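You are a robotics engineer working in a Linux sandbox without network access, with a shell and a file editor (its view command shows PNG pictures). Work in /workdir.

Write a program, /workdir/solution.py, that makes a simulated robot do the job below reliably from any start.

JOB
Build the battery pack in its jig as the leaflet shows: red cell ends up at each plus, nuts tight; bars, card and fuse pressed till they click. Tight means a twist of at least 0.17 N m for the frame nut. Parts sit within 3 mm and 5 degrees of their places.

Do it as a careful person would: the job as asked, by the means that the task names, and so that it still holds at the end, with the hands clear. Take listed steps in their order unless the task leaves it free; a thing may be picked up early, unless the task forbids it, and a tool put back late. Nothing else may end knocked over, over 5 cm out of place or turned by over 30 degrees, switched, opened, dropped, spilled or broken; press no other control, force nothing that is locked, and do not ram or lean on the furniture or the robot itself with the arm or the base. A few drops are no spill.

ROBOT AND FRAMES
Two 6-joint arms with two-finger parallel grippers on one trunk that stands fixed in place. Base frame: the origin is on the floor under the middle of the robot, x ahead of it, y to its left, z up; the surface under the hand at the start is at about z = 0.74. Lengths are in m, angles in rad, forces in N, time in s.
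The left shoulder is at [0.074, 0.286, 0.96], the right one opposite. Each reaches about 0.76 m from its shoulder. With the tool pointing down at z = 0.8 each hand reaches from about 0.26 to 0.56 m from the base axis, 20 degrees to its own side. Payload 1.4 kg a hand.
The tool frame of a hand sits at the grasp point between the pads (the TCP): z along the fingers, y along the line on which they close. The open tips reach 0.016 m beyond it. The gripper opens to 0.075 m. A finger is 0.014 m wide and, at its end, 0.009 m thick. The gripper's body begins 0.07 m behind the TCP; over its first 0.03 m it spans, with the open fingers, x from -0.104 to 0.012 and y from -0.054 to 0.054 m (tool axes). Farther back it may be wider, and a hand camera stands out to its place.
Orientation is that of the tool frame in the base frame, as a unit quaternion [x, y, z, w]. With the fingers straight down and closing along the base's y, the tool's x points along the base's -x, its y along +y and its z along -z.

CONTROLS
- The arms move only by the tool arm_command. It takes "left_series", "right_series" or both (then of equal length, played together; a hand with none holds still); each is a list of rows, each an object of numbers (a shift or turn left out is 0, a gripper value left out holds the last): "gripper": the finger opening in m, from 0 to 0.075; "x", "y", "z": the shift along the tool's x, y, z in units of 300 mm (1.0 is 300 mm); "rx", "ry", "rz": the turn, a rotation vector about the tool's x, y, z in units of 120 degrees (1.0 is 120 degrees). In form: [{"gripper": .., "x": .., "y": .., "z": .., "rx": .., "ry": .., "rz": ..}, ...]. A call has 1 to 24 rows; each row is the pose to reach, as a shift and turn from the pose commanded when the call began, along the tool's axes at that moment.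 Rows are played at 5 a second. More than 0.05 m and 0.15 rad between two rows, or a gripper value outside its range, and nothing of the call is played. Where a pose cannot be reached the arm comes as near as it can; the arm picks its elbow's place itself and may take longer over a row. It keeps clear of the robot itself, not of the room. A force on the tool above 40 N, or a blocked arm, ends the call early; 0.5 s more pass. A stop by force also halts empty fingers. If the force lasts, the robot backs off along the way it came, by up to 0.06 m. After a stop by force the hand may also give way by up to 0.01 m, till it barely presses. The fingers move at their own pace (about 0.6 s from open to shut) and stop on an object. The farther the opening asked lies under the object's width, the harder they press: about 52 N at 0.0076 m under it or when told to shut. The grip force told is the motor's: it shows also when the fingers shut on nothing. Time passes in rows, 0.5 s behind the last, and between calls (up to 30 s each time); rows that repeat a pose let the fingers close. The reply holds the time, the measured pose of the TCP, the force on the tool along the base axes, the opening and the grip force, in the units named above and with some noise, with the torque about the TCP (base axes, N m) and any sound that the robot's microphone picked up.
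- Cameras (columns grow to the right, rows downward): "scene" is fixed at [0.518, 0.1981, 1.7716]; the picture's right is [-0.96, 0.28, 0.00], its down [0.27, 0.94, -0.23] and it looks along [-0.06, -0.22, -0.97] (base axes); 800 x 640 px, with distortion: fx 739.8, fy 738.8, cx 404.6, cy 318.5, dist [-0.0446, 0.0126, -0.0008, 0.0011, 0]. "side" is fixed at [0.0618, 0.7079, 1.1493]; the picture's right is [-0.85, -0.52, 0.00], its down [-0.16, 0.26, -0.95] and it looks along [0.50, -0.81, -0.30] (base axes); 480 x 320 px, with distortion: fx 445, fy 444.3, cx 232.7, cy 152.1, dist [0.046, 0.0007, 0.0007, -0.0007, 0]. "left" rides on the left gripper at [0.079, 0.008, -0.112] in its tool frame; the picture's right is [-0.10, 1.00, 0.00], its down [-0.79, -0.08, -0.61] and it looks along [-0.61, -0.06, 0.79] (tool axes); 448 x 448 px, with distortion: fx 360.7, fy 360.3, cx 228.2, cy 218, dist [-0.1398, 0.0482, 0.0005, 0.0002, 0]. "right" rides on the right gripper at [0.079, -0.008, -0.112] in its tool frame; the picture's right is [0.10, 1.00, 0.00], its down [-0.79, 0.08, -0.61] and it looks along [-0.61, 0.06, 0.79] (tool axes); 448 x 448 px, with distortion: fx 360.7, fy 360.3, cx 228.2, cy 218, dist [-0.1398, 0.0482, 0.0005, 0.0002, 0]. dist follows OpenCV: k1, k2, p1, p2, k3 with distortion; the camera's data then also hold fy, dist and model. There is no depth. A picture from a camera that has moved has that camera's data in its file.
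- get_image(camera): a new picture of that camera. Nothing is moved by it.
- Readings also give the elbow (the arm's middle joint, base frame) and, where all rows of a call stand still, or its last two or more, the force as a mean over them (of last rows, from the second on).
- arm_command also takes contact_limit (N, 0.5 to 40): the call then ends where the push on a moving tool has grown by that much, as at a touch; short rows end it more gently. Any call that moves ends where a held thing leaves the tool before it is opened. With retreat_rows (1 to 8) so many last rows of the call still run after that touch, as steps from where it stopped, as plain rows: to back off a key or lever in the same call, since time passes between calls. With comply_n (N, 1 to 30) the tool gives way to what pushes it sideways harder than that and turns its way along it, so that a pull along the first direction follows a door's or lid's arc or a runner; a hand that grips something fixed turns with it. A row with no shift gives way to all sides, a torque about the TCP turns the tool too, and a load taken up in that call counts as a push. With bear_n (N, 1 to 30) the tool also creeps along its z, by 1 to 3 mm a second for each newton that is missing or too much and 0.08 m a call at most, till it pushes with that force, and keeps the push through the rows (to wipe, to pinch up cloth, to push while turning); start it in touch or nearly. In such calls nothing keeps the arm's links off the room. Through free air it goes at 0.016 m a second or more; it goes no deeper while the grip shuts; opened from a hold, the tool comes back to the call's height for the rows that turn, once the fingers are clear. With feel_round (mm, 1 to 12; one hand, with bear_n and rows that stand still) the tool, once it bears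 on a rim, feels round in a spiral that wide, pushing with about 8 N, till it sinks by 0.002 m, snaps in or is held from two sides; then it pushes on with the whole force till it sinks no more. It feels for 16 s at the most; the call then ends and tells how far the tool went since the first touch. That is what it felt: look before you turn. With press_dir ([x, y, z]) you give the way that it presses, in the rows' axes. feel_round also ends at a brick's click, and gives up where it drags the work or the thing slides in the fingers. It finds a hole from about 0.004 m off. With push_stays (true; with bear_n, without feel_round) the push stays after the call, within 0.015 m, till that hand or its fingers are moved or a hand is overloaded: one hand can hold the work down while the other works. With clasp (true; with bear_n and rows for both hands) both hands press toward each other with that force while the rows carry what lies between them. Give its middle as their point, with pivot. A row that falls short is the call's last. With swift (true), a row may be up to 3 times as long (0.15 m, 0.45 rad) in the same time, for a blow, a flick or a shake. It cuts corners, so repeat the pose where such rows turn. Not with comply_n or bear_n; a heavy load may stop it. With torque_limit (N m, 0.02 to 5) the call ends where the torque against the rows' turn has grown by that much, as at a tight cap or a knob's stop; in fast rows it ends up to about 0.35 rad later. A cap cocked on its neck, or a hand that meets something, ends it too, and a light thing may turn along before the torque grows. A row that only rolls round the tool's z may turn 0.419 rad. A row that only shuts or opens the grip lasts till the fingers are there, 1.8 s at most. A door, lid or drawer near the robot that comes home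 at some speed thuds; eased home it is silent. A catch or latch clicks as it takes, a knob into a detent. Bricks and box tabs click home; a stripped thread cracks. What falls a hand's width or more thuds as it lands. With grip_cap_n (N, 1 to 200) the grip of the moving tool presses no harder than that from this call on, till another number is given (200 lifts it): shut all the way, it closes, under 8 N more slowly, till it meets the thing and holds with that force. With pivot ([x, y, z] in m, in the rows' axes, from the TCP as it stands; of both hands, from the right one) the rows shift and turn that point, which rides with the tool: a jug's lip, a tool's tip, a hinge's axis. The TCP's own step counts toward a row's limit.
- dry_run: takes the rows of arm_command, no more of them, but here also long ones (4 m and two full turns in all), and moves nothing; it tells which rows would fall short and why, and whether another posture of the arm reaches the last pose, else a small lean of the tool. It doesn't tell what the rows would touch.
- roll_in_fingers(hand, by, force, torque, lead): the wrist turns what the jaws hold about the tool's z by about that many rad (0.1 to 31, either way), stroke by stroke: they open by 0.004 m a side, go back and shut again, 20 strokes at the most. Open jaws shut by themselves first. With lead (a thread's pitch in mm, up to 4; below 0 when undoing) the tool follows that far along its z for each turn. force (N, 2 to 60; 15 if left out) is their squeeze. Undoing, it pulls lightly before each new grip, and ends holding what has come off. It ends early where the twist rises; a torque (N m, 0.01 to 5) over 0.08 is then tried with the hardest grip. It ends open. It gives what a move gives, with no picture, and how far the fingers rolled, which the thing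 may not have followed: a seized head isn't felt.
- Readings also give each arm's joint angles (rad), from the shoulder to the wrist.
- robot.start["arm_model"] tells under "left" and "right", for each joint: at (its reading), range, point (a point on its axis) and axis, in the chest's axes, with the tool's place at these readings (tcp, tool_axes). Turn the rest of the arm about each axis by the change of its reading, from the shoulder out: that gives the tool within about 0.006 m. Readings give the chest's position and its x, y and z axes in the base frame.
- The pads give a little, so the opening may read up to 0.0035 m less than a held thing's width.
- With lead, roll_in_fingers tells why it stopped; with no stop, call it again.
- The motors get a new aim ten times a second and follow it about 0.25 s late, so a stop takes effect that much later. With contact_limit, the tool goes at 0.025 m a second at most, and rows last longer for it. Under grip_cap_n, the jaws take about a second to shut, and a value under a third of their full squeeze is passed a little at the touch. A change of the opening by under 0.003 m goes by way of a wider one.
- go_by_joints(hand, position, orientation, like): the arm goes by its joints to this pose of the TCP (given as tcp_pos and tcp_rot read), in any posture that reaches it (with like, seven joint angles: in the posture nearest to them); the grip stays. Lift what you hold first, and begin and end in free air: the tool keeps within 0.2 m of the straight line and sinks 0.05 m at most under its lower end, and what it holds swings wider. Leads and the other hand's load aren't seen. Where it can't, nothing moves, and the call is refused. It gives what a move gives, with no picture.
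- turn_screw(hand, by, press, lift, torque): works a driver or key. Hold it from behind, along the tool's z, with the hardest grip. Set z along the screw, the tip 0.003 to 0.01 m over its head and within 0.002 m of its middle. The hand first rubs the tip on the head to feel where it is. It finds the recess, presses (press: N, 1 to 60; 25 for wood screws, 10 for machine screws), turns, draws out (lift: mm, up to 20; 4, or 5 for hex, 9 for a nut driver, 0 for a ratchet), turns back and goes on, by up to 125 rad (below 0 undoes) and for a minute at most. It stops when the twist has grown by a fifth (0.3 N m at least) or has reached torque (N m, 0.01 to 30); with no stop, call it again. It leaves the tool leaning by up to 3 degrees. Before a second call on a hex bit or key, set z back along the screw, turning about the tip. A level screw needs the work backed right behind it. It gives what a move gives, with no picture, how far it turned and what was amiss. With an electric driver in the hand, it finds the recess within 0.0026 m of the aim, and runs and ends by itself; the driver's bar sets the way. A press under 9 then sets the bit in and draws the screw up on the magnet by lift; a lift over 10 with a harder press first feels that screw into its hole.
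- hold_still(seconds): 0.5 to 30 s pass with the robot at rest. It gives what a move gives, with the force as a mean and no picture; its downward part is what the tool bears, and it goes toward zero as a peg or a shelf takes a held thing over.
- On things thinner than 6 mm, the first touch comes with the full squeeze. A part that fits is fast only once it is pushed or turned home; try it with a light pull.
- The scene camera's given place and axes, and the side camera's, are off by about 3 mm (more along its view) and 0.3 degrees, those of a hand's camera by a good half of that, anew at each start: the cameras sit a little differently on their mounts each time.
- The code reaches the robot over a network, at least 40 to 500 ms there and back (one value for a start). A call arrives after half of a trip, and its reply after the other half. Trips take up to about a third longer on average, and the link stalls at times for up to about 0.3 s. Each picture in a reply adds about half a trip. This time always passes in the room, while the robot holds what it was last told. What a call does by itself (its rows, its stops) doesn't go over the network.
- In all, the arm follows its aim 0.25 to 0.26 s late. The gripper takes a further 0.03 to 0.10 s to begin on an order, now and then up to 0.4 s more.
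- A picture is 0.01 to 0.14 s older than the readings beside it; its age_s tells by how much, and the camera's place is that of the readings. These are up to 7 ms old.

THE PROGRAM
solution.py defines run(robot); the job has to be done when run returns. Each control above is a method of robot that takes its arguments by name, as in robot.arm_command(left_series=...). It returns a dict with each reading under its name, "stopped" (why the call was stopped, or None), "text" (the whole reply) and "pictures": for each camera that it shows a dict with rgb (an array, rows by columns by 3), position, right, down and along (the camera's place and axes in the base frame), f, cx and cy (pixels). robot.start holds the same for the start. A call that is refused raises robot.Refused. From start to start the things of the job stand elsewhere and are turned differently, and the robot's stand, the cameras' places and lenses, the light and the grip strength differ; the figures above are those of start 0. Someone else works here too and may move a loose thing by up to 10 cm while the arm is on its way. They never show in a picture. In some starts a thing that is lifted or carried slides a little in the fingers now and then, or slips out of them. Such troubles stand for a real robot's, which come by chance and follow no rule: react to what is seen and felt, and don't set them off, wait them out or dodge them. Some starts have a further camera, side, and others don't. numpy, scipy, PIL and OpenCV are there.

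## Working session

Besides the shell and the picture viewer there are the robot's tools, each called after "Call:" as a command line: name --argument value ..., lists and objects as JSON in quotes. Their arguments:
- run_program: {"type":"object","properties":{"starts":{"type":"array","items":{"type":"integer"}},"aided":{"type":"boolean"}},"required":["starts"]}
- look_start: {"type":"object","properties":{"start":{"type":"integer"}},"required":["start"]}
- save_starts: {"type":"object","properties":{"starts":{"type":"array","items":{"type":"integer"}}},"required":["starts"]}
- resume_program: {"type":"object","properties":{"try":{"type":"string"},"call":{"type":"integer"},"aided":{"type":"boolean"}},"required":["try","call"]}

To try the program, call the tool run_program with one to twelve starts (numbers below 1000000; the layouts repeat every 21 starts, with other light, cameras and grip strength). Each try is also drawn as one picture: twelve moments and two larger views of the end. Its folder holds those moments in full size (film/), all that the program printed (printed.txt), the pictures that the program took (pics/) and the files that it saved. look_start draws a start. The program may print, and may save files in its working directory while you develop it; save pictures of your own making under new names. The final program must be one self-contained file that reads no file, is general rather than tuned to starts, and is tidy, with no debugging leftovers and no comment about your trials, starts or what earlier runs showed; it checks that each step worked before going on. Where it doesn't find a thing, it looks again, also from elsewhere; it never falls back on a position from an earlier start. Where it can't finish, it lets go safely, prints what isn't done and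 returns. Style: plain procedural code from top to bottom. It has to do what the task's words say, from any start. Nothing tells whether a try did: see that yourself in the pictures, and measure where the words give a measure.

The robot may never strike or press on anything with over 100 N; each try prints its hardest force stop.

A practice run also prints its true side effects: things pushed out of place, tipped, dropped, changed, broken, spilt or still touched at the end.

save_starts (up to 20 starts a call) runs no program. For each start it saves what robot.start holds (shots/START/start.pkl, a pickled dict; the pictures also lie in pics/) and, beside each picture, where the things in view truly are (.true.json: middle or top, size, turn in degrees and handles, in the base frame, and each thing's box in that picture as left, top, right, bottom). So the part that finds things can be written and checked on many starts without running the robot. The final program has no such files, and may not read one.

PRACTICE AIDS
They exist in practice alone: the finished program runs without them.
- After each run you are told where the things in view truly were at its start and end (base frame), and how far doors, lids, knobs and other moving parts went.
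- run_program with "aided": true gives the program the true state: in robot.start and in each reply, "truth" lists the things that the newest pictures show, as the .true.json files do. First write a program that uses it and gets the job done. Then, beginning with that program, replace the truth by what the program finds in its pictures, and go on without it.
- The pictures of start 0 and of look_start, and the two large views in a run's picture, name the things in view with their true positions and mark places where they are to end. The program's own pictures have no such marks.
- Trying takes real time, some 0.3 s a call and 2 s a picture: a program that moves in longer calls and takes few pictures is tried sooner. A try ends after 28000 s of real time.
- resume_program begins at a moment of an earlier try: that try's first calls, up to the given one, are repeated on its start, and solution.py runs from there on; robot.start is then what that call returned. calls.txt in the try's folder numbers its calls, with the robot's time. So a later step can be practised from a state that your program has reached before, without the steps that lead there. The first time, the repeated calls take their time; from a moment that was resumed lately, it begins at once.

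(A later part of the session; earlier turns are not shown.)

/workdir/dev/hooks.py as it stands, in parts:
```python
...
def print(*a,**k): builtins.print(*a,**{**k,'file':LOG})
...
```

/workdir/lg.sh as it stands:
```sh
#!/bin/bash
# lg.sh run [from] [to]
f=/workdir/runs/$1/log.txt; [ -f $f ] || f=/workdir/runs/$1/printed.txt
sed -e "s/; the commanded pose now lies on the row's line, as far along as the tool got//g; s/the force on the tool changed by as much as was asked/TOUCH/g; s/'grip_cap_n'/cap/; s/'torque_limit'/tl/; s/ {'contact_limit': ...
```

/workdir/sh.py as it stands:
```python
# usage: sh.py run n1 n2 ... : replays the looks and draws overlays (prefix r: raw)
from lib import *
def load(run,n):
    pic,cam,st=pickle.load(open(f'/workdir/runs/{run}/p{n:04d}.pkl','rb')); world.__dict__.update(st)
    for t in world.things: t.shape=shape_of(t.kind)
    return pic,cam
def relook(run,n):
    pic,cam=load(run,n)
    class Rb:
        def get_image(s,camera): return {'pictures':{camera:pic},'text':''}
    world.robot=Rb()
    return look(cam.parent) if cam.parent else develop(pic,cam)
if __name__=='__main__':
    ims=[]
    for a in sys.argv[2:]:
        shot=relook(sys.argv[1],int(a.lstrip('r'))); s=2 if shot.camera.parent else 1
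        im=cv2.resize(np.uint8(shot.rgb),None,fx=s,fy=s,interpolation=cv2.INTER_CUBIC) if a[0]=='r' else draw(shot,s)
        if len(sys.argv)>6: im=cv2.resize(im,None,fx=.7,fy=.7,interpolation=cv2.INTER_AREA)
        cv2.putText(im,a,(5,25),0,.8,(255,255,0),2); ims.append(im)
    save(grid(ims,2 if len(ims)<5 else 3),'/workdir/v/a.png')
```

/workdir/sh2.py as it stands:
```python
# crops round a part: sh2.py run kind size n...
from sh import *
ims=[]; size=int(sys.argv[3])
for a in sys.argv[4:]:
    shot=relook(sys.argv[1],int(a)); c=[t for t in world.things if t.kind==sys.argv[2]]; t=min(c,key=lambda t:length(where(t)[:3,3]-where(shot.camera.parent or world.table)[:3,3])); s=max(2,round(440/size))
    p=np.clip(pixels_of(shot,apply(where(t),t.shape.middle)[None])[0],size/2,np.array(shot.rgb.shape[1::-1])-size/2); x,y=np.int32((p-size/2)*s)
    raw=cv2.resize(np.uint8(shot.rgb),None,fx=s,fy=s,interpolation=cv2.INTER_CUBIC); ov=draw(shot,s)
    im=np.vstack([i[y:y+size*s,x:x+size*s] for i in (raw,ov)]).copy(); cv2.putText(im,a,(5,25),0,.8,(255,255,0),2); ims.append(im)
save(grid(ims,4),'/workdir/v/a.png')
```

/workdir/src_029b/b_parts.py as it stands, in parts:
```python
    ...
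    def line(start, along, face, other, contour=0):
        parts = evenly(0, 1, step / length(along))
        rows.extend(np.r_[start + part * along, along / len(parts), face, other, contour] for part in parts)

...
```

```bash
cd /workdir; W=200 ./lg.sh 030_start156 120 250 | sed 's/ gap[0-9.]*//; s/TOUCH TOUCH/T/' | head -130
```

```text
  120 t299 r n10 d[-0.1 0.2 -12.7] got[3.1 1.0 -2.5] F[-0.6 0.1 -0.7] T
  121 t301 r n8 d[-0.1 0.1 -10.3] got[2.4 0.1 -0.2] F[0.7 0.7 -0.7] {'contact_limit': 7} T
      lower card [-1.1 0.2 16.6] -> [5.6 1.3 14.3][0.2 -1.8 -0.8]
  122 t306 r n24 d[0.0 0 0] got[2.5 -0.7 -2.1] F[-1.3 -2.1 5.8] {'bear_n': 3} 
  123 t308 r n2 d[2.8 -2.7 4.1] got[0.2 -0.3 0.6] F[-1.1 -1.9 3.5]  
  124 t309 r n2 d[1.5 -2.5 2.1] got[0.5 -1.2 0.1] F[-1.3 -1.3 3.1]  
      bear_down card [5.6 1.3 14.3] -> [10.0 -1.4 13.4][-0.1 -3.3 -1.7]
  125 look r hand [0.5 0.9 -0.9 -0.3 0 0.1] holder 0.77/0.57[-0.6 0.2 0 0 0 0.1] card 0.60/0.61[0.0 0 0 0 -0.1 0]
TRIAL card edge 1 W n125 h 14.5 13.5 13.7 [5.6 1.3 14.3][0.2 -1.8 -0.8] -> [9.6 -0.5 13.4][0.1 -3.4 -1.6] slid [0.0 0 0 0 -0.1 0]
  126 t312 r n2 d[0.1 -0.2 9.1] got[-2.7 -4.8 3.0] F[0.5 0.5 -3.0]  
    AIM [-0.4 0.3] 13.7
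  127 look r hand [1.6 0.1 0.8 -0.1 -0.1 0] card 0.67/0.66[0.1 0 0 0 -0.1 0]
  128 t315 r n2 d[-5.1 5.0 4.6] got[-5.2 4.1 6.1] F[0.6 1.2 -1.1]  
  129 t316 r n2 d[0 1.2 -1.6] got[0.1 2.1 0.1] F[-1.4 -1.9 0.6]  
  130 look r hand [-0.1 -0.5 0.5 0 0 0] card 0.61/0.63[0.2 0 0 0 -0.2 0]
  131 t319 r n2 d[-0.5 -0.5 -4.1] got[-0.5 -0.3 -3.2] F[-1.6 -2.6 0.6]  
  132 t320 r n2 d[-0.1 -0.4 -0.9] got[-1.0 -0.8 -2.0] F[0.2 -0.7 1.0]  
  133 t321 r n2 d[1.0 0.5 1.2] got[1.5 -0.1 0.6] F[-0.5 0.3 1.0]  
  134 t322 r n2 d[-0.6 0.5 0.5] got[-0.6 -0.1 -0.9] F[1.2 1.1 -1.7]  
  135 t324 r n2 d[-0.1 0.6 1.4] got[0.2 1.5 1.3] F[0.2 0.1 -2.3]  
  136 t326 r n10 d[-0.1 0.2 -12.2] got[0.9 0.6 -1.5] F[-0.6 -1.1 0] T
  137 t328 r n9 d[-0.1 0.1 -10.7] got[3.0 0 -0.5] F[-0.8 -0.2 0.3] {'contact_limit': 7} T
      lower card [-0.1 1.2 16.1] -> [5.1 1.7 14.4][0.3 -2.2 -0.7]
  138 t346 r n10 d[0 0 0] got[-4.1 -4.0 -2.5] F[0.3 -1.5 5.0] {'bear_n': 3, 'feel_round': 4}   [-0.0022, -0.0063, -0.0005]
  139 t347 r n2 d[3.0 -2.1 4.1] got[0.2 -0.4 0.5] F[0.7 0 3.2]  
      bear_down card [5.1 1.7 14.4] -> [2.8 -3.0 12.9][0.1 -4.8 -0.8]
  140 look r hand [-1.0 -0.9 1.0 0.1 -0.2 0.2] card 0.64/0.67[-0.2 0 -0.1 0 0.2 0]
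TRIAL card edge 1 f n140 h 14.7 13.2 13.8 [5.1 1.7 14.4][0.3 -2.2 -0.7] -> [4.0 -3.8 13.4][0.3 -4.9 -0.9] slid [-0.2 0 -0.1 0 0.2 0]
  141 t350 r n2 d[0.1 -0.2 8.9] got[-3.0 -1.7 2.9] F[0.7 1.5 -0.8]  
  142 t353 r n7 d[2.1 4.7 17.4] got[-0.7 4.7 16.5] F[-0.7 1.0 0]  
    AIM [-0.7 0] 12.7
  143 look r hand [1.0 0.1 0.1 0 0 0] card 0.60/0.67[0.0 0 0 0 0 0]
  144 t356 r n3 d[3.3 -0.4 -12.7] got[2.9 0.2 -13.0] F[-0.2 1.1 1.4]  
  145 look r hand [0.8 1.0 -0.2 -0.2 0 -0.1] card 0.62/0.61[0.1 0 0 0 -0.1 0]
  146 t358 r n2 d[1.1 -1.7 -1.8] got[1.5 -2.5 -0.9] F[-0.7 0.1 0.8]  
  147 t359 r n2 d[-0.5 0.8 -0.9] got[-0.2 1.1 -1.1] F[-0.5 -2.0 1.0]  
  148 t361 r n12 d[-0.1 0.2 -15.5] got[1.7 0.1 -0.3] F[-1.0 0 -1.8] T
  149 t363 r n12 d[-0.1 0.2 -15.2] got[0.5 -0.5 -0.2] F[-0.1 2.1 -0.3] {'contact_limit': 7} T
      lower card [-0.4 0.2 15.0] -> [2.4 -0.3 14.6][0.1 -0.8 -0.5]
  150 look r hand [0.8 0.1 0.5 -0.1 -0.1 0] card 0.57/0.62[-0.4 0 -0.1 0 0.4 0]
      in? False card out 13.7 [2.2 -0.2 13.6][0.2 -0.5 -0.5]
  151 t366 r n2 d[0.1 -0.2 8.0] got[-1.9 -2.1 6.2] F[-0.1 0.3 -2.2]  
    AIM [-2.0 0] 12.7
      SLID card 1.4
  152 look r hand [0.7 0.3 0.4 -0.1 0 0] card 0.63/0.62[0.5 0 0.1 0 -0.9 0]
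  153 t368 r n2 d[-1.9 1.8 -1.3] got[-2.2 2.4 -0.2] F[-0.3 -1.9 -1.1]  
  154 look r hand [0.1 0 0.5 -0.1 0 0.1] card 0.56/0.61[-0.6 0 -0.1 0 0.7 0]
  155 t371 r n2 d[0.1 -0.5 -3.3] got[-0.5 -0.7 -1.1] F[0.3 -0.3 0.3]  
  156 t372 r n2 d[0.6 0.2 -2.2] got[0.7 0.6 -2.9] F[0.1 0.5 1.9]  
  157 t374 r n2 d[-0.2 -0.4 0.7] got[-0.3 -0.6 -0.1] F[0.5 -0.4 -0.9]  
  158 t376 r n12 d[-0.1 0.2 -15.1] got[1.4 -0.1 -0.4] F[-0.1 1.0 0.9] T
  159 t378 r n12 d[-0.1 0.2 -14.8] got[3.9 0 -0.7] F[0.2 0 1.0] {'contact_limit': 7} T
      lower card [-2.0 -0.2 14.5] -> [4.7 -0.5 13.8][0.3 -2.5 -1.0]
  160 look r hand [0.2 0.7 0.4 -0.1 -0.2 0.1] card 0.48/0.62[-0.1 0 0 0 0.2 0]
      in? False card out 13.9 [5.1 0.3 13.6][0.4 -2.4 -1.0]
  161 t381 r n2 d[0.1 -0.2 8.0] got[-0.8 -1.4 6.2] F[1.2 1.2 -2.0]  
    AIM [0.6 0] 12.9
  162 look r hand [1.0 0 0.3 -0.1 0 0] card 0.64/0.67[0.3 0 0.1 0 -0.4 0]
  163 t383 r n2 d[-2.3 1.1 -0.5] got[-2.6 0.9 -0.3] F[0.3 0 -1.9]  
  164 look r hand [0.9 0.4 0 -0.1 0.1 0] card 0.62/0.62[0 0 0 0 0 0]
  165 t386 r n2 d[1.0 0 -2.0] got[0.7 -0.7 -0.1] F[-1.8 -1.4 0.2]  
  166 t387 r n2 d[-0.1 0.6 -2.1] got[-0.5 0.9 -1.6] F[-0.8 0.8 0.1]  
  167 t388 r n2 d[0.5 -0.3 -0.5] got[0.2 -0.4 -0.4] F[-0.3 0.6 1.3]  
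  168 t391 r n13 d[-0.1 0.3 -16.1] got[2.1 0.7 -1.4] F[1.0 1.1 -1.1] T
  169 t393 r n12 d[-0.1 0.2 -14.9] got[0.3 0.3 -0.1] F[0.2 -0.5 0.1] {'contact_limit': 7} T
      lower card [0.4 0 15.5] -> [3.5 1.0 14.3][0.4 -0.9 -0.4]
  170 look r hand [0.1 0.2 1.0 -0.1 -0.1 0.1] card 0.52/0.58[0 0 0 0 0.1 0]
      in? False card out 14.0 [4.4 1.2 13.7][0.5 -0.9 -0.4]
  171 t395 r n2 d[0.1 -0.2 8.0] got[-1.8 -1.4 6.1] F[0.5 0.5 -1.7]  
    AIM [-0.7 1.2] 13.0
  172 look r hand [1.1 0.2 0.1 -0.2 0 0] card 0.54/0.60[0.1 0 0 0 -0.1 0]
  173 t398 r n2 d[-2.1 1.2 -0.8] got[-1.8 1.1 0.7] F[0.4 -0.3 -1.9]  
  174 look r hand [-0.1 -0.9 1.1 0 -0.1 0.1] card 0.54/0.62[0.1 0 0 0 -0.1 0]
  175 t400 r n2 d[-1.3 1.1 -3.5] got[-1.6 0.9 -2.1] F[-0.8 -2.7 1.3]  
  176 t402 r n2 d[0.5 0.1 -1.3] got[0.5 -0.8 -0.9] F[0.0 -2.2 1.7]  
  177 t403 r n2 d[-0.2 0.8 -0.4] got[-0.2 2.2 -0.3] F[-0.6 -2.5 1.0]  
  178 t404 r n2 d[0.1 -1.3 -0.1] got[-0.4 -1.6 -0.5] F[1.0 2.0 0.1]  
  179 t406 r n2 d[0.5 0.4 0.4] got[0.3 -0.1 0] F[0.0 -0.1 0.2]  
  180 t408 r n13 d[-0.1 0.3 -15.7] got[2.0 1.5 -1.1] F[-0.3 0 -0.9] T
  181 t410 r n12 d[-0.1 0.2 -14.7] got[2.3 0.2 0] F[0.1 2.1 -0.4] {'contact_limit': 7} T
      lower card [-0.9 0.7 15.1] -> [4.2 2.6 14.2][0.1 -1.3 -0.7]
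  182 look r hand [1.0 1.3 -0.4 -0.3 -0.1 -0.1] card 0.57/0.58[-0.5 0 -0.1 0 0.6 0]
      in? False card out 13.6 [2.9 4.0 13.5][0.2 -0.7 -0.4]
  183 t412 r n2 d[0.1 -0.2 8.3] got[-2.7 -1.0 6.5] F[-0.1 0.3 -2.3]  
    AIM [-0.7 -1.2] 13.0
  184 look r hand [0.5 -0.5 0.4 -0.1 0 0] card 0.60/0.62[0.2 0 0.1 0 -0.3 0]
  185 t415 r n2 d[-0.5 -3.5 -1.4] got[-0.7 -3.5 -1.8] F[-0.2 2.4 -1.0]  
  186 t416 r n2 d[0.2 -0.4 0.4] got[-0.8 -2.0 0.7] F[-0.3 2.2 -2.1]  
  187 t418 r n2 d[1.2 1.8 -0.3] got[1.4 1.7 1.1] F[-1.0 -0.4 -0.2]  
  188 look r hand [0.4 0.7 -0.1 -0.2 -0.1 0.1] card 0.48/0.61[0.1 0 0 0 -0.1 0]
  189 t420 r n2 d[0.1 -0.6 -3.6] got[-0.2 0.6 -2.3] F[-1.9 -2.3 1.0]  
  190 t421 r n2 d[0.2 -1.2 -1.3] got[-0.1 -1.6 -1.5] F[0.6 -0.4 1.1]  
  191 t424 r n13 d[-0.1 0.3 -15.8] got[2.3 1.6 -0.9] F[-0.2 -0.4 -0.1] T
  192 t425 r n12 d[-0.1 0.2 -15.0] got[1.5 -0.3 -0.2] F[0.4 2.8 0.1] {'contact_limit': 7} T
      lower card [-0.9 -1.6 15.3] -> [3.7 -0.3 14.4][0.2 -0.9 -0.4]
  193 look r hand [0.8 0.4 0.2 0 0 0.1] card 0.58/0.60[-0.6 0 -0.1 0 0.5 0]
      in? False card out 13.7 [3.0 0.1 13.5][0.2 -0.4 -0.4]
  194 t428 r n2 d[0.1 -0.2 8.3] got[-1.9 -2.2 7.2] F[0.3 -1.0 -1.3]  
    AIM [-3.3 0] 13.0
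      SLID card 1.4
  195 look r hand [0.6 0.3 0.2 -0.2 0 -0.1] card 0.64/0.63[1.7 0 0.2 0 -1.4 0]
  196 t430 r n2 d[-4.8 1.7 -2.1] got[-4.0 2.1 -0.6] F[-0.5 -2.1 -0.5]  
  197 look r hand [-0.2 -1.1 1.0 0.1 -0.1 0.1] card 0.46/0.62[-0.8 0 -0.1 0 0.8 0]
  198 t433 r n2 d[-1.4 0.7 -3.7] got[-1.9 1.1 -3.6] F[-0.3 -0.7 0.7]  
  199 t434 r n2 d[0.8 -0.4 0] got[0.3 -0.2 -0.1] F[-1.6 -0.7 0.8]  
  200 t435 r n2 d[0.2 -0.3 0] got[0.3 -1.0 -1.0] F[0.3 0.4 1.0]  
  201 t437 r n2 d[0.1 0.5 1.0] got[0.3 1.6 0.9] F[-1.0 0.1 -0.2]  
  202 t438 r n2 d[-0.2 -1.1 0.1] got[-0.6 -1.6 -0.7] F[0.1 1.1 -1.1]  
  203 t440 r n12 d[-0.1 0.3 -15.3] got[1.1 0.2 -0.7] F[0.5 -0.1 0.9] T
  204 t442 r n12 d[-0.1 0.2 -14.6] got[3.7 0.3 -0.5] F[0.1 0.9 0.1] {'contact_limit': 7} T
      lower card [-3.7 -0.6 14.7] -> [2.4 -0.2 13.9][0.3 -2.2 -1.2]
  205 look r hand [0.5 0.8 -0.3 -0.4 -0.1 0] card 0.63/0.63[-0.8 0 0 0 0.9 0.1]
      in? False card out 13.9 [1.2 0.8 13.6][0.4 -1.4 -0.9]
  206 t445 r n2 d[0.1 -0.2 8.0] got[-1.1 -1.1 6.7] F[-0.3 0.5 -2.8]  
    AIM [1.9 0] 13.0
  207 look r hand [1.1 -0.3 0.3 -0.2 0 -0.1] card 0.63/0.66[0.5 0 0.1 0 -0.7 0]
  208 t447 r n2 d[2.9 0.5 -1.1] got[2.3 0.9 -0.5] F[-0.8 -2.6 0.8]  
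  209 look r hand [-0.5 1.3 -0.1 -0.2 -0.2 0.2] card 0.56/0.60[0.1 0 0 0 -0.2 0]
  210 t450 r n2 d[0.2 -1.5 -3.6] got[0.3 -1.9 -1.4] F[-1.2 -1.2 0.2]  
  211 t451 r n2 d[-0.1 0.6 -2.2] got[-1.0 -0.6 -2.9] F[-0.9 0 1.0]  
  212 t452 r n2 d[0.8 1.0 0.7] got[1.1 2.2 0.8] F[-0.3 -0.4 0.4]  
  213 t454 r n2 d[-0.2 -1.0 -0.1] got[-1.2 -1.5 -0.8] F[0.0 1.5 0.2]  
  214 t455 r n2 d[1.0 0.5 0.7] got[0.7 0.3 0.3] F[-0.2 -0.6 -0.6]  
  215 t457 r n13 d[-0.1 0.3 -15.7] got[2.9 0.9 -0.9] F[0.5 0 0.2] T
  216 t459 r n12 d[-0.1 0.2 -14.8] got[0.3 0.2 -0.2] F[0.5 2.0 -0.3] {'contact_limit': 7} T
      lower card [1.6 -0.3 15.0] -> [5.6 1.0 14.2][0.2 -0.9 -0.3]
  217 look r hand [0.3 0 0.5 0 -0.1 0.1] card 0.61/0.60[0.1 0 0 0 -0.1 0]
      in? False card out 13.8 [6.1 1.0 13.6][0.2 -1.0 -0.4]
  218 t462 r n2 d[0.1 -0.2 8.1] got[-1.2 -0.7 7.4] F[0.0 -1.0 -1.9]  
    AIM [-2.0 1.2] 13.0
```

```bash
cd /workdir; export OMP_NUM_THREADS=1; python sh2.py 030_start156 card 220 154 160 197 205
```

```text
(no output)
```

View /workdir/v/a.png

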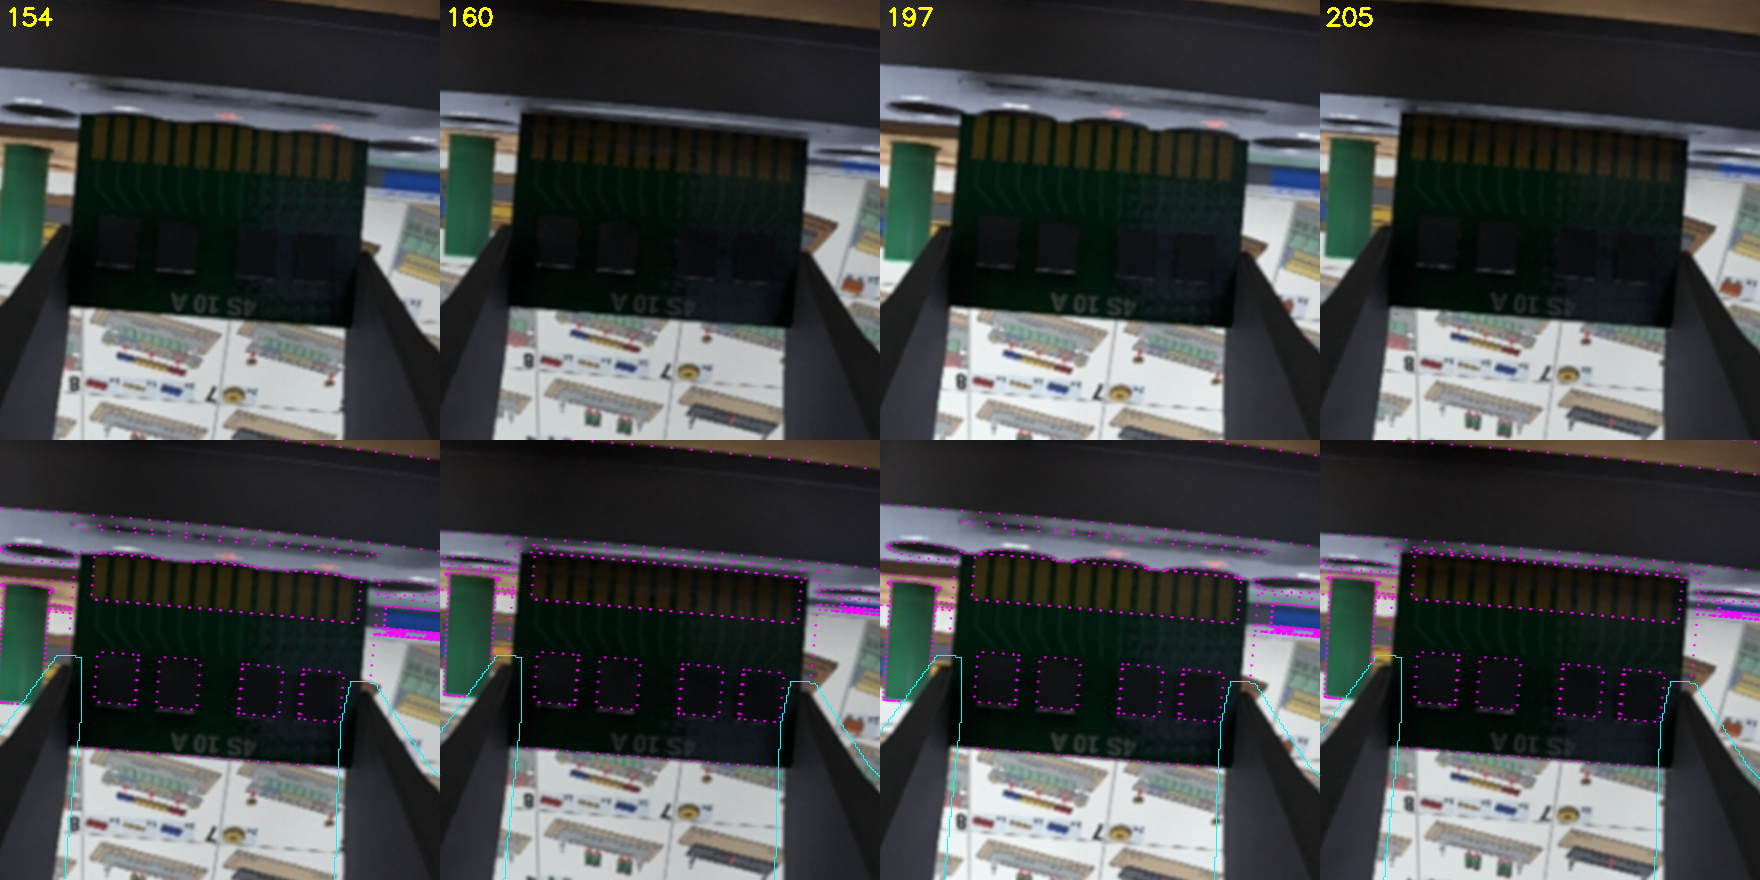

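```bash
cd /workdir; cat > x3.py <<'EOF'
import glob,re,sys,numpy as np
import cv2
rows=[]
for f in sorted(glob.glob('runs/02[2-9]*/log.txt')+glob.glob('runs/03*/log.txt')):
    L=open(f).read().split('\n'); w=None
    for i,l in enumerate(L):
        if l.startswith('PICK'):
            m=re.match(r'PICK w(\d+) to (\w+)',l); w=(int(m[1]),m[2]) if m else None; k=0
        m=re.match(r'\s+lower (card|fuse) \[(.*?)\] -> \[(.*?)\]\[(.*?)\]',l)
        if m and w and w[1]=='holder':
            a,b,r=(list(map(float,m[j].split())) for j in (2,3,4)); k+=1
            rows.append((f.split('/')[1],m[1],w[0]>10,k,*a,*b,*r))
import pickle; pickle.dump(rows,open('v/pecks.pkl','wb'))
im=np.full((1000,1000,3),255,np.uint8)
for j,(kind,edge) in enumerate((('card',1),('fuse',1),('card',0),('fuse',0))):
    R=[r for r in rows if r[1]==kind and r[2]==edge]; ox,oy=250+500*(j%2),250+500*(j//2)
    thr=10 if kind=='card' else 8.5
    ok=[r[9]<thr for r in R]; print(kind,edge,len(R),np.mean(ok),'first',np.mean([o for o,r in zip(ok,R) if r[3]==1]), 'mean ok',np.mean([r[4:6] for r,o in zip(R,ok) if o],0),'end',np.mean([r[7:9] for r,o in zip(R,ok) if o],0))
    for g in range(-5,6):
        cv2.line(im,(ox+45*g,oy-230),(ox+45*g,oy+230),(0,0,0) if g==0 else (220,220,220)); cv2.line(im,(ox-230,oy+45*g),(ox+230,oy+45*g),(0,0,0) if g==0 else (220,220,220))
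    for r,o in zip(R,ok): cv2.circle(im,(int(ox+45*r[4]),int(oy-45*r[5])),4,(0,160,0) if o else (0,0,255),-1)
    cv2.putText(im,f'{kind} {"edge" if edge else "face"}',(ox-230,oy-210),0,.7,(0,0,0),2)
cv2.imwrite('v/a.png',im)
EOF
python x3.py
```

```text
card 1 90 0.14444444444444443 first 0.3333333333333333 mean ok [-1.90769231  0.12307692] end [-1.24615385 -0.05384615]
fuse 1 35 0.2857142857142857 first 0.18181818181818182 mean ok [-0.87 -0.05] end [ 0.57 -0.03]
card 0 252 0.16666666666666666 first 0.37037037037037035 mean ok [-0.23571429  0.09285714] end [0.18571429 0.21666667]
fuse 0 49 0.08163265306122448 first 0.0 mean ok [-1.175 -0.125] end [-0.825 -0.575]
```

View /workdir/v/a.png

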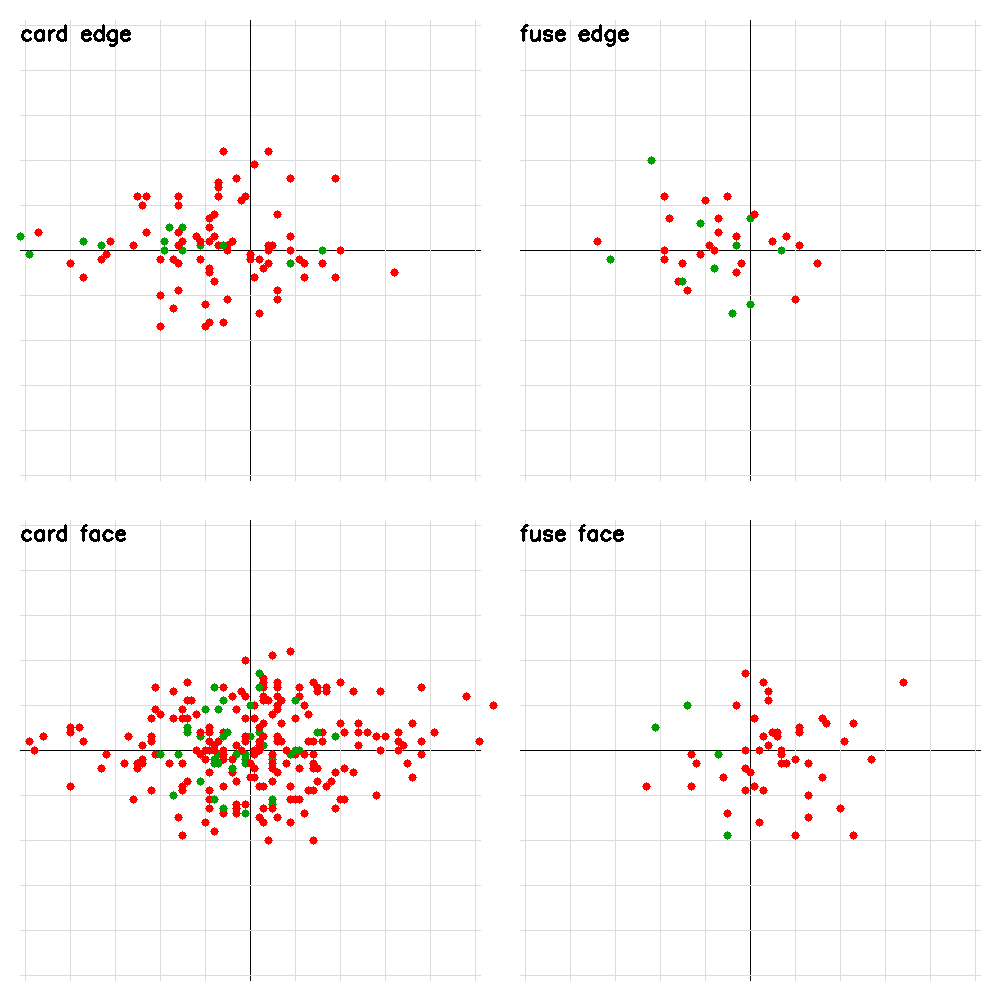

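```bash
cd /workdir; W=200 ./lg.sh 030_start203 16 170 | grep -v "^  [0-9]* t.* n2 " | sed 's/ gap[0-9.]*//; s/TOUCH TOUCH/T/' | head -120; grep -h "lower holder\|bear_down holder\|in? .* holder" runs/030_start{147,155,160,161,176,182,197,218,224}/log.txt | cut -c7-
```

```text
  16 look r hand [-0.6 0.7 -0.5 0.1 0 0.2] yellow bar 0.69/0.85[0.7 -0.1 0 0 0 -0.6] blue bar 0.72/0.93[-0.7 0 0 0 0 0.6]
PICK w56 to jig lean 0.00 holder right at[454.9 -15.9 737.2] cost 0.7 legs 1 pitch 20/20 pad[0.0 0 11.0]
  18 t79 r n23 d[98.7 194.7 -86.4] got[100.1 192.6 -86.7] F[0.8 0.4 1.4]  
  19 look r hand [7.1 -0.5 3.7 -0.2 0.5 0.4] holder 0.90/0.82[0 -0.8 0 0 0 0]
  20 t82 r n3 d[-2.1 6.5 -13.1] got[-2.9 6.3 -13.5] F[0.4 0.7 0.4]  
  21 look r hand [0.9 -1.3 -0.4 0.2 -0.2 0.1] 
  22 t84 r n3 d[-0.6 0.9 -19.6] got[-2.8 0.3 -19.4] F[-1.2 0.1 0.3]  
  24 t86 r n3 d[0 0 0] got[-0.2 0.1 0] F[0.4 0 2.1]  
  25 t88 r n4 d[0.1 -0.1 39.8] got[-0.2 0.2 33.9] F[-1.0 -0.2 -3.0]  
  26 t91 r n11 d[-142.8 -126.7 46.0] got[-144.1 -130.5 48.9] F[-0.3 0.6 -0.6]  
    AIM [0.0 0] 6.8
  27 look r hand [0.6 -0.3 -0.1 0 -0.1 0] holder 0.83/0.82[-0.1 0.1 0 0 0.1 -0.1]
  28 t94 r n8 d[0.9 3.7 -60.7] got[0.7 6.4 -60.3] F[-0.1 -0.1 -0.9]  
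  30 look r hand [-0.3 0.9 0 -0.2 -0.1 -0.1] holder 0.76/0.83[0 0.1 -0.1 0.1 0 0]
  34 t101 r n9 d[0.0 0 -10.9] got[0.7 1.2 -2.2] F[-1.7 -1.1 1.6] T
  35 t102 r n7 d[0.0 0 -8.7] got[0.3 -0.4 0] F[1.4 0.7 0.4] T
      lower holder [0.3 0.3 8.7] -> [1.4 1.2 6.5][0.1 -0.2 0.2]
  36 t108 r n24 d[-1.4 -1.2 0] got[-1.1 -1.0 -2.4] F[2.2 0.1 1.7] {'bear_n': 4} 
      bear_down holder [1.4 1.2 6.5] -> [0.8 0.1 4.3][0.6 -0.4 0.5]
  37 t114 r n24 d[-0.8 -0.1 0] got[-0.4 0.7 -0.3] F[2.0 -1.7 4.9] {'bear_n': 4} 
      bear_down holder [0.8 0.1 4.3] -> [1.0 1.3 4.5][0.8 -0.8 0.7]
  39 t120 r n24 d[-1.1 -1.3 0] got[0.6 0.1 -0.8] F[1.7 -1.9 4.1] {'bear_n': 4} 
      bear_down holder [1.0 1.3 4.5] -> [2.1 1.5 3.9][1.4 -1.5 1.0]
      SLID holder 1.4
  41 look r hand [1.1 -0.5 -1.2 0 -0.3 0.1] holder 0.77/0.77[-0.1 0.2 -0.3 -2.8 0.1 -0.1]
      in? False holder out 7.4 [2.4 0.4 4.4][-1.1 -1.4 0.8]
    AIM [-1.3 0] 6.8
  43 look r hand [1.2 -0.7 0 0 -0.1 0] holder 0.77/0.77[0.0 0 0 0 0 0]
  46 look r hand [0.4 -0.7 -0.1 0 -0.1 0] holder 0.77/0.77[0.0 0 0 0 0 0]
  50 t133 r n9 d[0.0 0.1 -10.9] got[-0.3 1.6 -2.0] F[-1.0 -0.3 0.7] T
  51 t134 r n7 d[0.0 0.1 -8.9] got[0.3 -0.2 0] F[-2.4 -1.2 0.9] {'contact_limit': 7} T
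      lower holder [-0.9 0.2 8.7] -> [-0.9 1.7 6.8][0.4 0.2 -0.1]
  52 t139 r n24 d[0.9 -1.7 0] got[3.9 -1.1 -0.8] F[1.7 -2.5 4.2] {'bear_n': 4} 
      bear_down holder [-0.9 1.7 6.8] -> [4.4 1.1 6.6][0.9 -0.9 0.2]
  54 t146 r n24 d[-4.5 -1.2 0] got[0.4 -0.2 -1.1] F[2.8 -2.0 3.3] {'bear_n': 4} 
      bear_down holder [4.4 1.1 6.6] -> [6.6 1.1 6.1][1.0 -2.3 0.7]
  57 t154 r n24 d[-6.9 -1.2 0] got[0.0 0.3 -0.8] F[1.3 -2.2 1.6] {'bear_n': 4} 
      bear_down holder [6.6 1.1 6.1] -> [7.1 1.5 5.4][1.2 -3.8 0.6]
  58 look r hand [2.1 -2.0 -2.1 0.4 -0.1 0] holder 0.75/0.74[0.0 -0.1 0.1 -0.8 -0.1 0]
      in? False holder out 9.7 [9.2 -1.3 6.8][0.4 -4.2 0.4]
    AIM [1.3 0] 8.7
  60 look r hand [0.5 -0.7 -0.2 -0.1 -0.1 0] holder 0.76/0.76[0.0 -0.1 0 -0.1 0 0]
  63 look r hand [0.0 -0.5 0.3 -0.1 -0.4 -0.1] holder 0.79/0.77[0.0 0 0 0 0 0]
  69 t168 r n11 d[0.0 0.1 -14.0] got[1.2 1.3 -4.2] F[-0.3 -0.5 -0.5] T
  70 t169 r n8 d[0.0 0.1 -9.8] got[0.2 -0.2 -0.1] F[-2.1 -1.5 0.5] {'contact_limit': 7} T
      lower holder [1.3 0.2 11.3] -> [2.8 1.3 7.1][0.4 0 -0.2]
  71 t174 r n24 d[-2.8 -1.4 0] got[0.9 -1.1 -0.8] F[2.4 -1.8 3.8] {'bear_n': 4} 
      bear_down holder [2.8 1.3 7.1] -> [4.8 0.3 6.4][0.2 -1.5 0.2]
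  73 t181 r n24 d[-5.0 -0.3 0] got[-0.3 0.1 -0.7] F[2.7 -2.1 0.4] {'bear_n': 4} 
      bear_down holder [4.8 0.3 6.4] -> [4.8 0.5 5.8][0.3 -2.5 0.5]
  74 t186 r n24 d[-5.0 -0.5 0] got[-5.4 -0.3 -2.2] F[1.9 -4.3 7.3] {'bear_n': 4} 
      bear_down holder [4.8 0.5 5.8] -> [0.1 -0.2 4.0][0.4 -2.5 0.5]
  76 look r hand [-0.7 -1.3 -0.5 0.2 -0.1 0] holder 0.73/0.75[0.0 0 0.1 -1.2 0 0]
      in? False holder out 7.4 [1.5 0.3 4.8][-0.6 -2.7 0.4]
    AIM [0.0 1.2] 8.7
  78 look r hand [0.2 -1.3 -0.2 0 -0.1 0] holder 0.76/0.77[0.0 -0.2 0 -0.2 0 0]
  81 look r hand [-0.3 -0.5 -0.4 0 -0.2 -0.1] holder 0.74/0.77[0.0 -0.1 0 -0.1 0 0]
  86 t200 r n11 d[0.0 0.1 -13.7] got[-0.2 0.7 -4.5] F[-2.0 -0.1 -0.3] T
  87 t202 r n8 d[0.0 0.1 -9.2] got[0.2 0.4 0.1] F[-1.4 -1.1 -0.1] {'contact_limit': 7} T
      lower holder [0 1.3 11.6] -> [-0.1 2.4 7.2][0.2 0 0.2]
  88 t207 r n24 d[0.0 -2.4 0] got[3.6 -1.8 -1.0] F[1.7 -2.6 3.8] {'bear_n': 4} 
      bear_down holder [-0.1 2.4 7.2] -> [5.0 0.8 6.5][0.7 -1.5 0.6]
  91 t215 r n24 d[-5.2 -0.8 0] got[-0.3 -0.1 -0.5] F[1.6 -1.7 -0.1] {'bear_n': 4} 
      bear_down holder [5.0 0.8 6.5] -> [5.0 0.7 6.1][1.0 -2.5 0.5]
  92 t220 r n24 d[-5.3 -0.8 0] got[-3.6 -0.1 -0.7] F[2.4 -3.2 1.1] {'bear_n': 4} 
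      bear_down holder [5.0 0.7 6.1] -> [1.8 -0.1 5.5][1.0 -3.4 0.7]
  95 look r hand [0.0 -2.3 -0.6 0.2 -0.2 0] holder 0.73/0.78[0.0 -0.1 0.1 -0.8 0 0]
      in? False holder out 8.9 [4.1 -0.4 6.3][0.4 -3.7 0.6]
    AIM [0.0 -1.2] 8.7
  97 look r hand [0.7 -0.5 -0.4 0 -0.1 0.2] holder 0.76/0.77[0.0 -0.1 0 -0.3 0 0] nut!! 0.85/0.50
  100 look r hand [-0.2 -0.5 -0.3 0 -0.2 0] holder 0.70/0.79[0.0 0 0 0 0 0]
  103 t233 r n11 d[0.1 0.1 -13.3] got[0.3 1.0 -4.2] F[-0.3 1.1 4.8] T
  104 t234 r n8 d[0.0 0.1 -9.1] got[-0.1 0.5 0.1] F[-1.1 -0.7 4.0] T
      lower holder [-0.1 -1.3 11.0] -> [0.2 0.2 6.9][0.0 0.1 0.1]
  105 t240 r n24 d[-0.1 -0.2 0] got[-0.9 0.3 -2.3] F[2.4 -1.6 2.4] {'bear_n': 4} 
      bear_down holder [0.2 0.2 6.9] -> [-0.8 0.7 4.7][0.5 0.4 0.5]
  106 t245 r n24 d[0.8 -0.7 0] got[1.0 -0.4 -0.3] F[0.7 -3.5 4.6] {'bear_n': 4} 
      bear_down holder [-0.8 0.7 4.7] -> [0.3 0.4 4.4][0.9 0.3 0.9]
  108 t252 r n24 d[-0.3 -0.5 0] got[0.3 -0.3 -0.2] F[1.7 -2.8 4.7] {'bear_n': 4} 
      bear_down holder [0.3 0.4 4.4] -> [0.8 0.2 4.4][1.0 0.2 1.0]
      SLID holder 1.4
  110 look r hand [0.4 -2.0 -1.3 0.3 -0.1 0] holder 0.67/0.72[0.0 -0.3 0.1 -2.9 0 0.1]
      in? False holder out 9.4 [3.0 -1.0 5.5][-1.8 -0.2 1.0]
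TROUBLE the holder does not go into its place
CLEAR HANDS
  112 t256 r n3 d[0.0 -0.1 25.0] got[1.8 0.5 25.8] F[0.1 -0.4 -3.6]  
PUT holder [400.0 -20.0 737.6]
  113 t260 r n10 d[83.3 121.8 -28.5] got[83.1 121.0 -26.1] F[0.0 -0.5 -0.6]  
  114 look r hand [1.9 -2.1 -0.9 0.2 0 0.3] holder 0.72/0.84[0.0 0 0 0 0 0]
  115 t262 r n3 d[-1.3 2.7 -16.7] got[-0.9 1.8 -17.3] F[0.1 0 -1.3]  
  116 t264 r n5 d[0.0 0 -6.0] got[0.7 1.4 -4.3] F[1.8 1.5 2.2] T
      lower holder [0.3 -0.8 4.4] -> [1.3 0.5 0.2][0.0 -0.2 -0.1]
  118 t267 r n3 d[0 0 0] got[0.8 1.1 -0.3] F[-1.3 -0.4 0.3]  
  119 t268 r n3 d[0.0 -0.2 24.9] got[0.9 -0.5 21.9] F[1.0 0.7 -1.7]  
  120 look r hand [0.7 -0.5 0.2 0.1 -0.1 0] holder 0.77/0.82[1.6 0.6 0 0.1 0.1 0]
  121 t270 r n4 d[-0.1 -0.5 39.9] got[-0.9 -1.6 39.9] F[0.0 -0.1 -1.2]  
PICK w56 to jig lean 0.00 holder right at[401.6 -19.4 737.8] cost 0.2 legs 1 pitch 15/15 pad[0.0 0 11.0]
  123 t272 r n4 d[-1.0 3.1 -19.4] got[-1.3 5.6 -15.7] F[-2.4 -2.8 0.2]  
  124 look r hand [-0.5 -1.0 -0.5 0.1 -0.4 0.1] holder 0.90/0.85[-0.1 1.0 0 0 0 0]
  125 t275 r n4 d[-0.9 -1.7 -24.6] got[-3.0 -1.3 -24.1] F[0.5 -0.6 1.7]  
  126 look r hand [0.1 -1.1 -0.3 0.1 -0.2 0] 
  127 t277 r n4 d[1.1 -0.1 -20.6] got[0.0 -1.2 -20.0] F[-0.6 -0.5 0.6]  
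  131 t282 r n3 d[0 0 0] got[-0.1 -0.9 0.8] F[-1.7 -1.9 -0.3]  
  132 t283 r n4 d[0 -0.5 39.9] got[-0.9 -1.4 36.6] F[0.5 1.9 -3.1]  
  133 t286 r n8 d[-87.6 -121.7 42.7] got[-88.4 -121.7 43.7] F[2.1 1.5 -3.7]  
    AIM [0.0 0] 6.8
  134 look r hand [-0.1 -0.8 -0.5 0 -0.3 -0.1] holder 0.88/0.83[0 -0.1 0.1 0 0.1 0.3]
  135 t288 r n7 d[0.3 0.8 -59.9] got[0.3 0.9 -59.5] F[1.0 0.6 -2.6]  
  136 look r hand [-0.5 -0.4 0.4 0 -0.2 -0.2] holder 0.88/0.82[0 0 0 0 0.1 0]
  141 t296 r n10 d[0.0 0.1 -11.9] got[0.4 0.1 -2.6] F[-1.9 -1.0 -0.2] T
  142 t297 r n8 d[0.0 0.1 -9.3] got[0.0 -0.3 0] F[-1.8 -1.2 -0.7] {'contact_limit': 7} T
      lower holder [0.2 -0.1 9.6] -> [0.5 -0.4 7.0][0 0.1 -0.2]
  143 t302 r n24 d[-0.5 0.4 0] got[2.9 1.6 -0.3] F[-2.3 -0.3 1.6] {'bear_n': 4} 
      bear_down holder [0.5 -0.4 7.0] -> [4.0 0.8 7.0][0.3 -0.8 -0.7]
  144 t308 r n24 d[-4.1 -0.9 0] got[-3.2 -0.8 -0.2] F[2.1 -2.2 2.5] {'bear_n': 4} 
      bear_down holder [4.0 0.8 7.0] -> [0.8 -0.1 6.9][0.5 -0.7 0.1]
  145 t313 r n24 d[-0.9 0.1 0] got[-1.8 0.1 -2.6] F[-0.6 1.0 2.7] {'bear_n': 4} 
      bear_down holder [0.8 -0.1 6.9] -> [-0.9 -0.3 4.3][0.1 -1.0 -0.5]
  146 look r hand [-1.5 -0.7 -0.3 0.2 -0.3 -0.3] holder 0.86/0.80[0.0 0.1 0.1 1.2 0 -0.1]
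      in? False holder out 9.1 [-0.1 1.3 5.1][1.6 -1.3 -0.4]
lower holder [-0.2 0.1 9.4] -> [-0.7 -0.1 0.2][0.0 0.2 -0.3]
in? True holder out 0.6 [-0.1 -1.3 0.5][0.0 0.1 -0.2]
in? True holder out 1.0 [0.1 -0.7 0.5][-0.2 0.1 -0.1]
lower holder [2.1 -0.8 10.6] -> [1.3 -0.5 6.7][-0.1 -0.3 -0.2]
bear_down holder [1.3 -0.5 6.7] -> [-2.1 -1.1 2.8][-0.7 0.6 -0.2]
bear_down holder [-2.1 -1.1 2.8] -> [-2.3 -0.0 -0.1][-0.5 1.0 -0.0]
in? True holder out 1.6 [-0.4 -0.1 0.8][-0.2 0.8 0.0]
in? True holder out 1.2 [-1.3 1.2 0.5][-0.1 1.0 0.1]
lower holder [-0.2 -0.5 9.0] -> [-1.4 0.2 0.8][0.2 0.3 0.1]
in? True holder out 1.2 [-0.4 0.2 1.0][0.1 0.1 0.1]
in? True holder out 0.9 [-0.3 0.3 0.6][0.1 -0.1 0.0]
lower holder [-0.4 -0.3 9.3] -> [-0.5 0.5 1.4][0.3 -0.2 -0.1]
in? True holder out 1.9 [-0.7 -1.0 1.1][0.3 -0.2 -0.0]
in? True holder out 1.3 [0.9 0.0 0.9][0.1 -0.1 -0.1]
lower holder [0.3 -0.3 9.6] -> [0.9 -2.0 7.1][-0.1 -0.2 0.1]
bear_down holder [0.9 -2.0 7.1] -> [2.0 0.3 6.6][-0.3 -0.4 0.1]
bear_down holder [2.0 0.3 6.6] -> [-0.6 -0.6 5.0][-0.6 -0.3 -0.2]
bear_down holder [-0.6 -0.6 5.0] -> [-0.8 -1.4 1.8][-1.0 0.0 -0.0]
in? True holder out 0.9 [-0.9 0.0 0.6][-0.2 -0.1 -0.0]
in? True holder out 0.9 [-0.9 0.1 0.6][0.1 0.2 -0.1]
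lower holder [-0.5 -0.2 9.1] -> [1.0 0.1 0.5][0.1 -0.2 -0.2]
in? True holder out 1.5 [0.2 -0.1 1.1][0.1 -0.1 -0.0]
in? True holder out 1.5 [1.0 0.4 0.9][0.2 0.5 -0.1]
lower holder [0.2 -0.3 9.2] -> [0.9 -4.0 6.4][-0.5 -0.2 0.3]
bear_down holder [0.9 -4.0 6.4] -> [-0.3 -0.2 0.7][-0.7 0.1 -0.0]
in? True holder out 1.3 [-0.4 -0.6 0.6][-0.3 -0.1 0.1]
in? True holder out 1.0 [-0.3 -0.2 0.6][0.1 0.2 0.0]
lower holder [-0.3 0.2 9.3] -> [-0.2 -0.5 0.4][0.0 0.1 0.2]
in? True holder out 0.7 [-0.4 0.1 0.5][0.1 0.1 0.2]
in? True holder out 1.1 [-1.1 1.3 0.6][0.2 -0.2 0.0]
lower holder [-0.3 0.4 9.2] -> [-0.0 -0.1 9.0][0.2 -0.0 -0.1]
bear_down holder [-0.0 -0.1 9.0] -> [-1.3 2.4 4.7][1.0 0.1 -0.3]
bear_down holder [-1.3 2.4 4.7] -> [-0.7 -1.2 1.3][0.8 0.5 0.0]
bear_down holder [-0.7 -1.2 1.3] -> [-0.6 -3.2 1.1][-0.3 0.4 -0.4]
in? True holder out 0.8 [0.7 -1.2 0.5][0.1 0.3 -0.1]
in? True holder out 1.4 [0.8 -1.1 0.9][0.1 0.4 -0.1]
```

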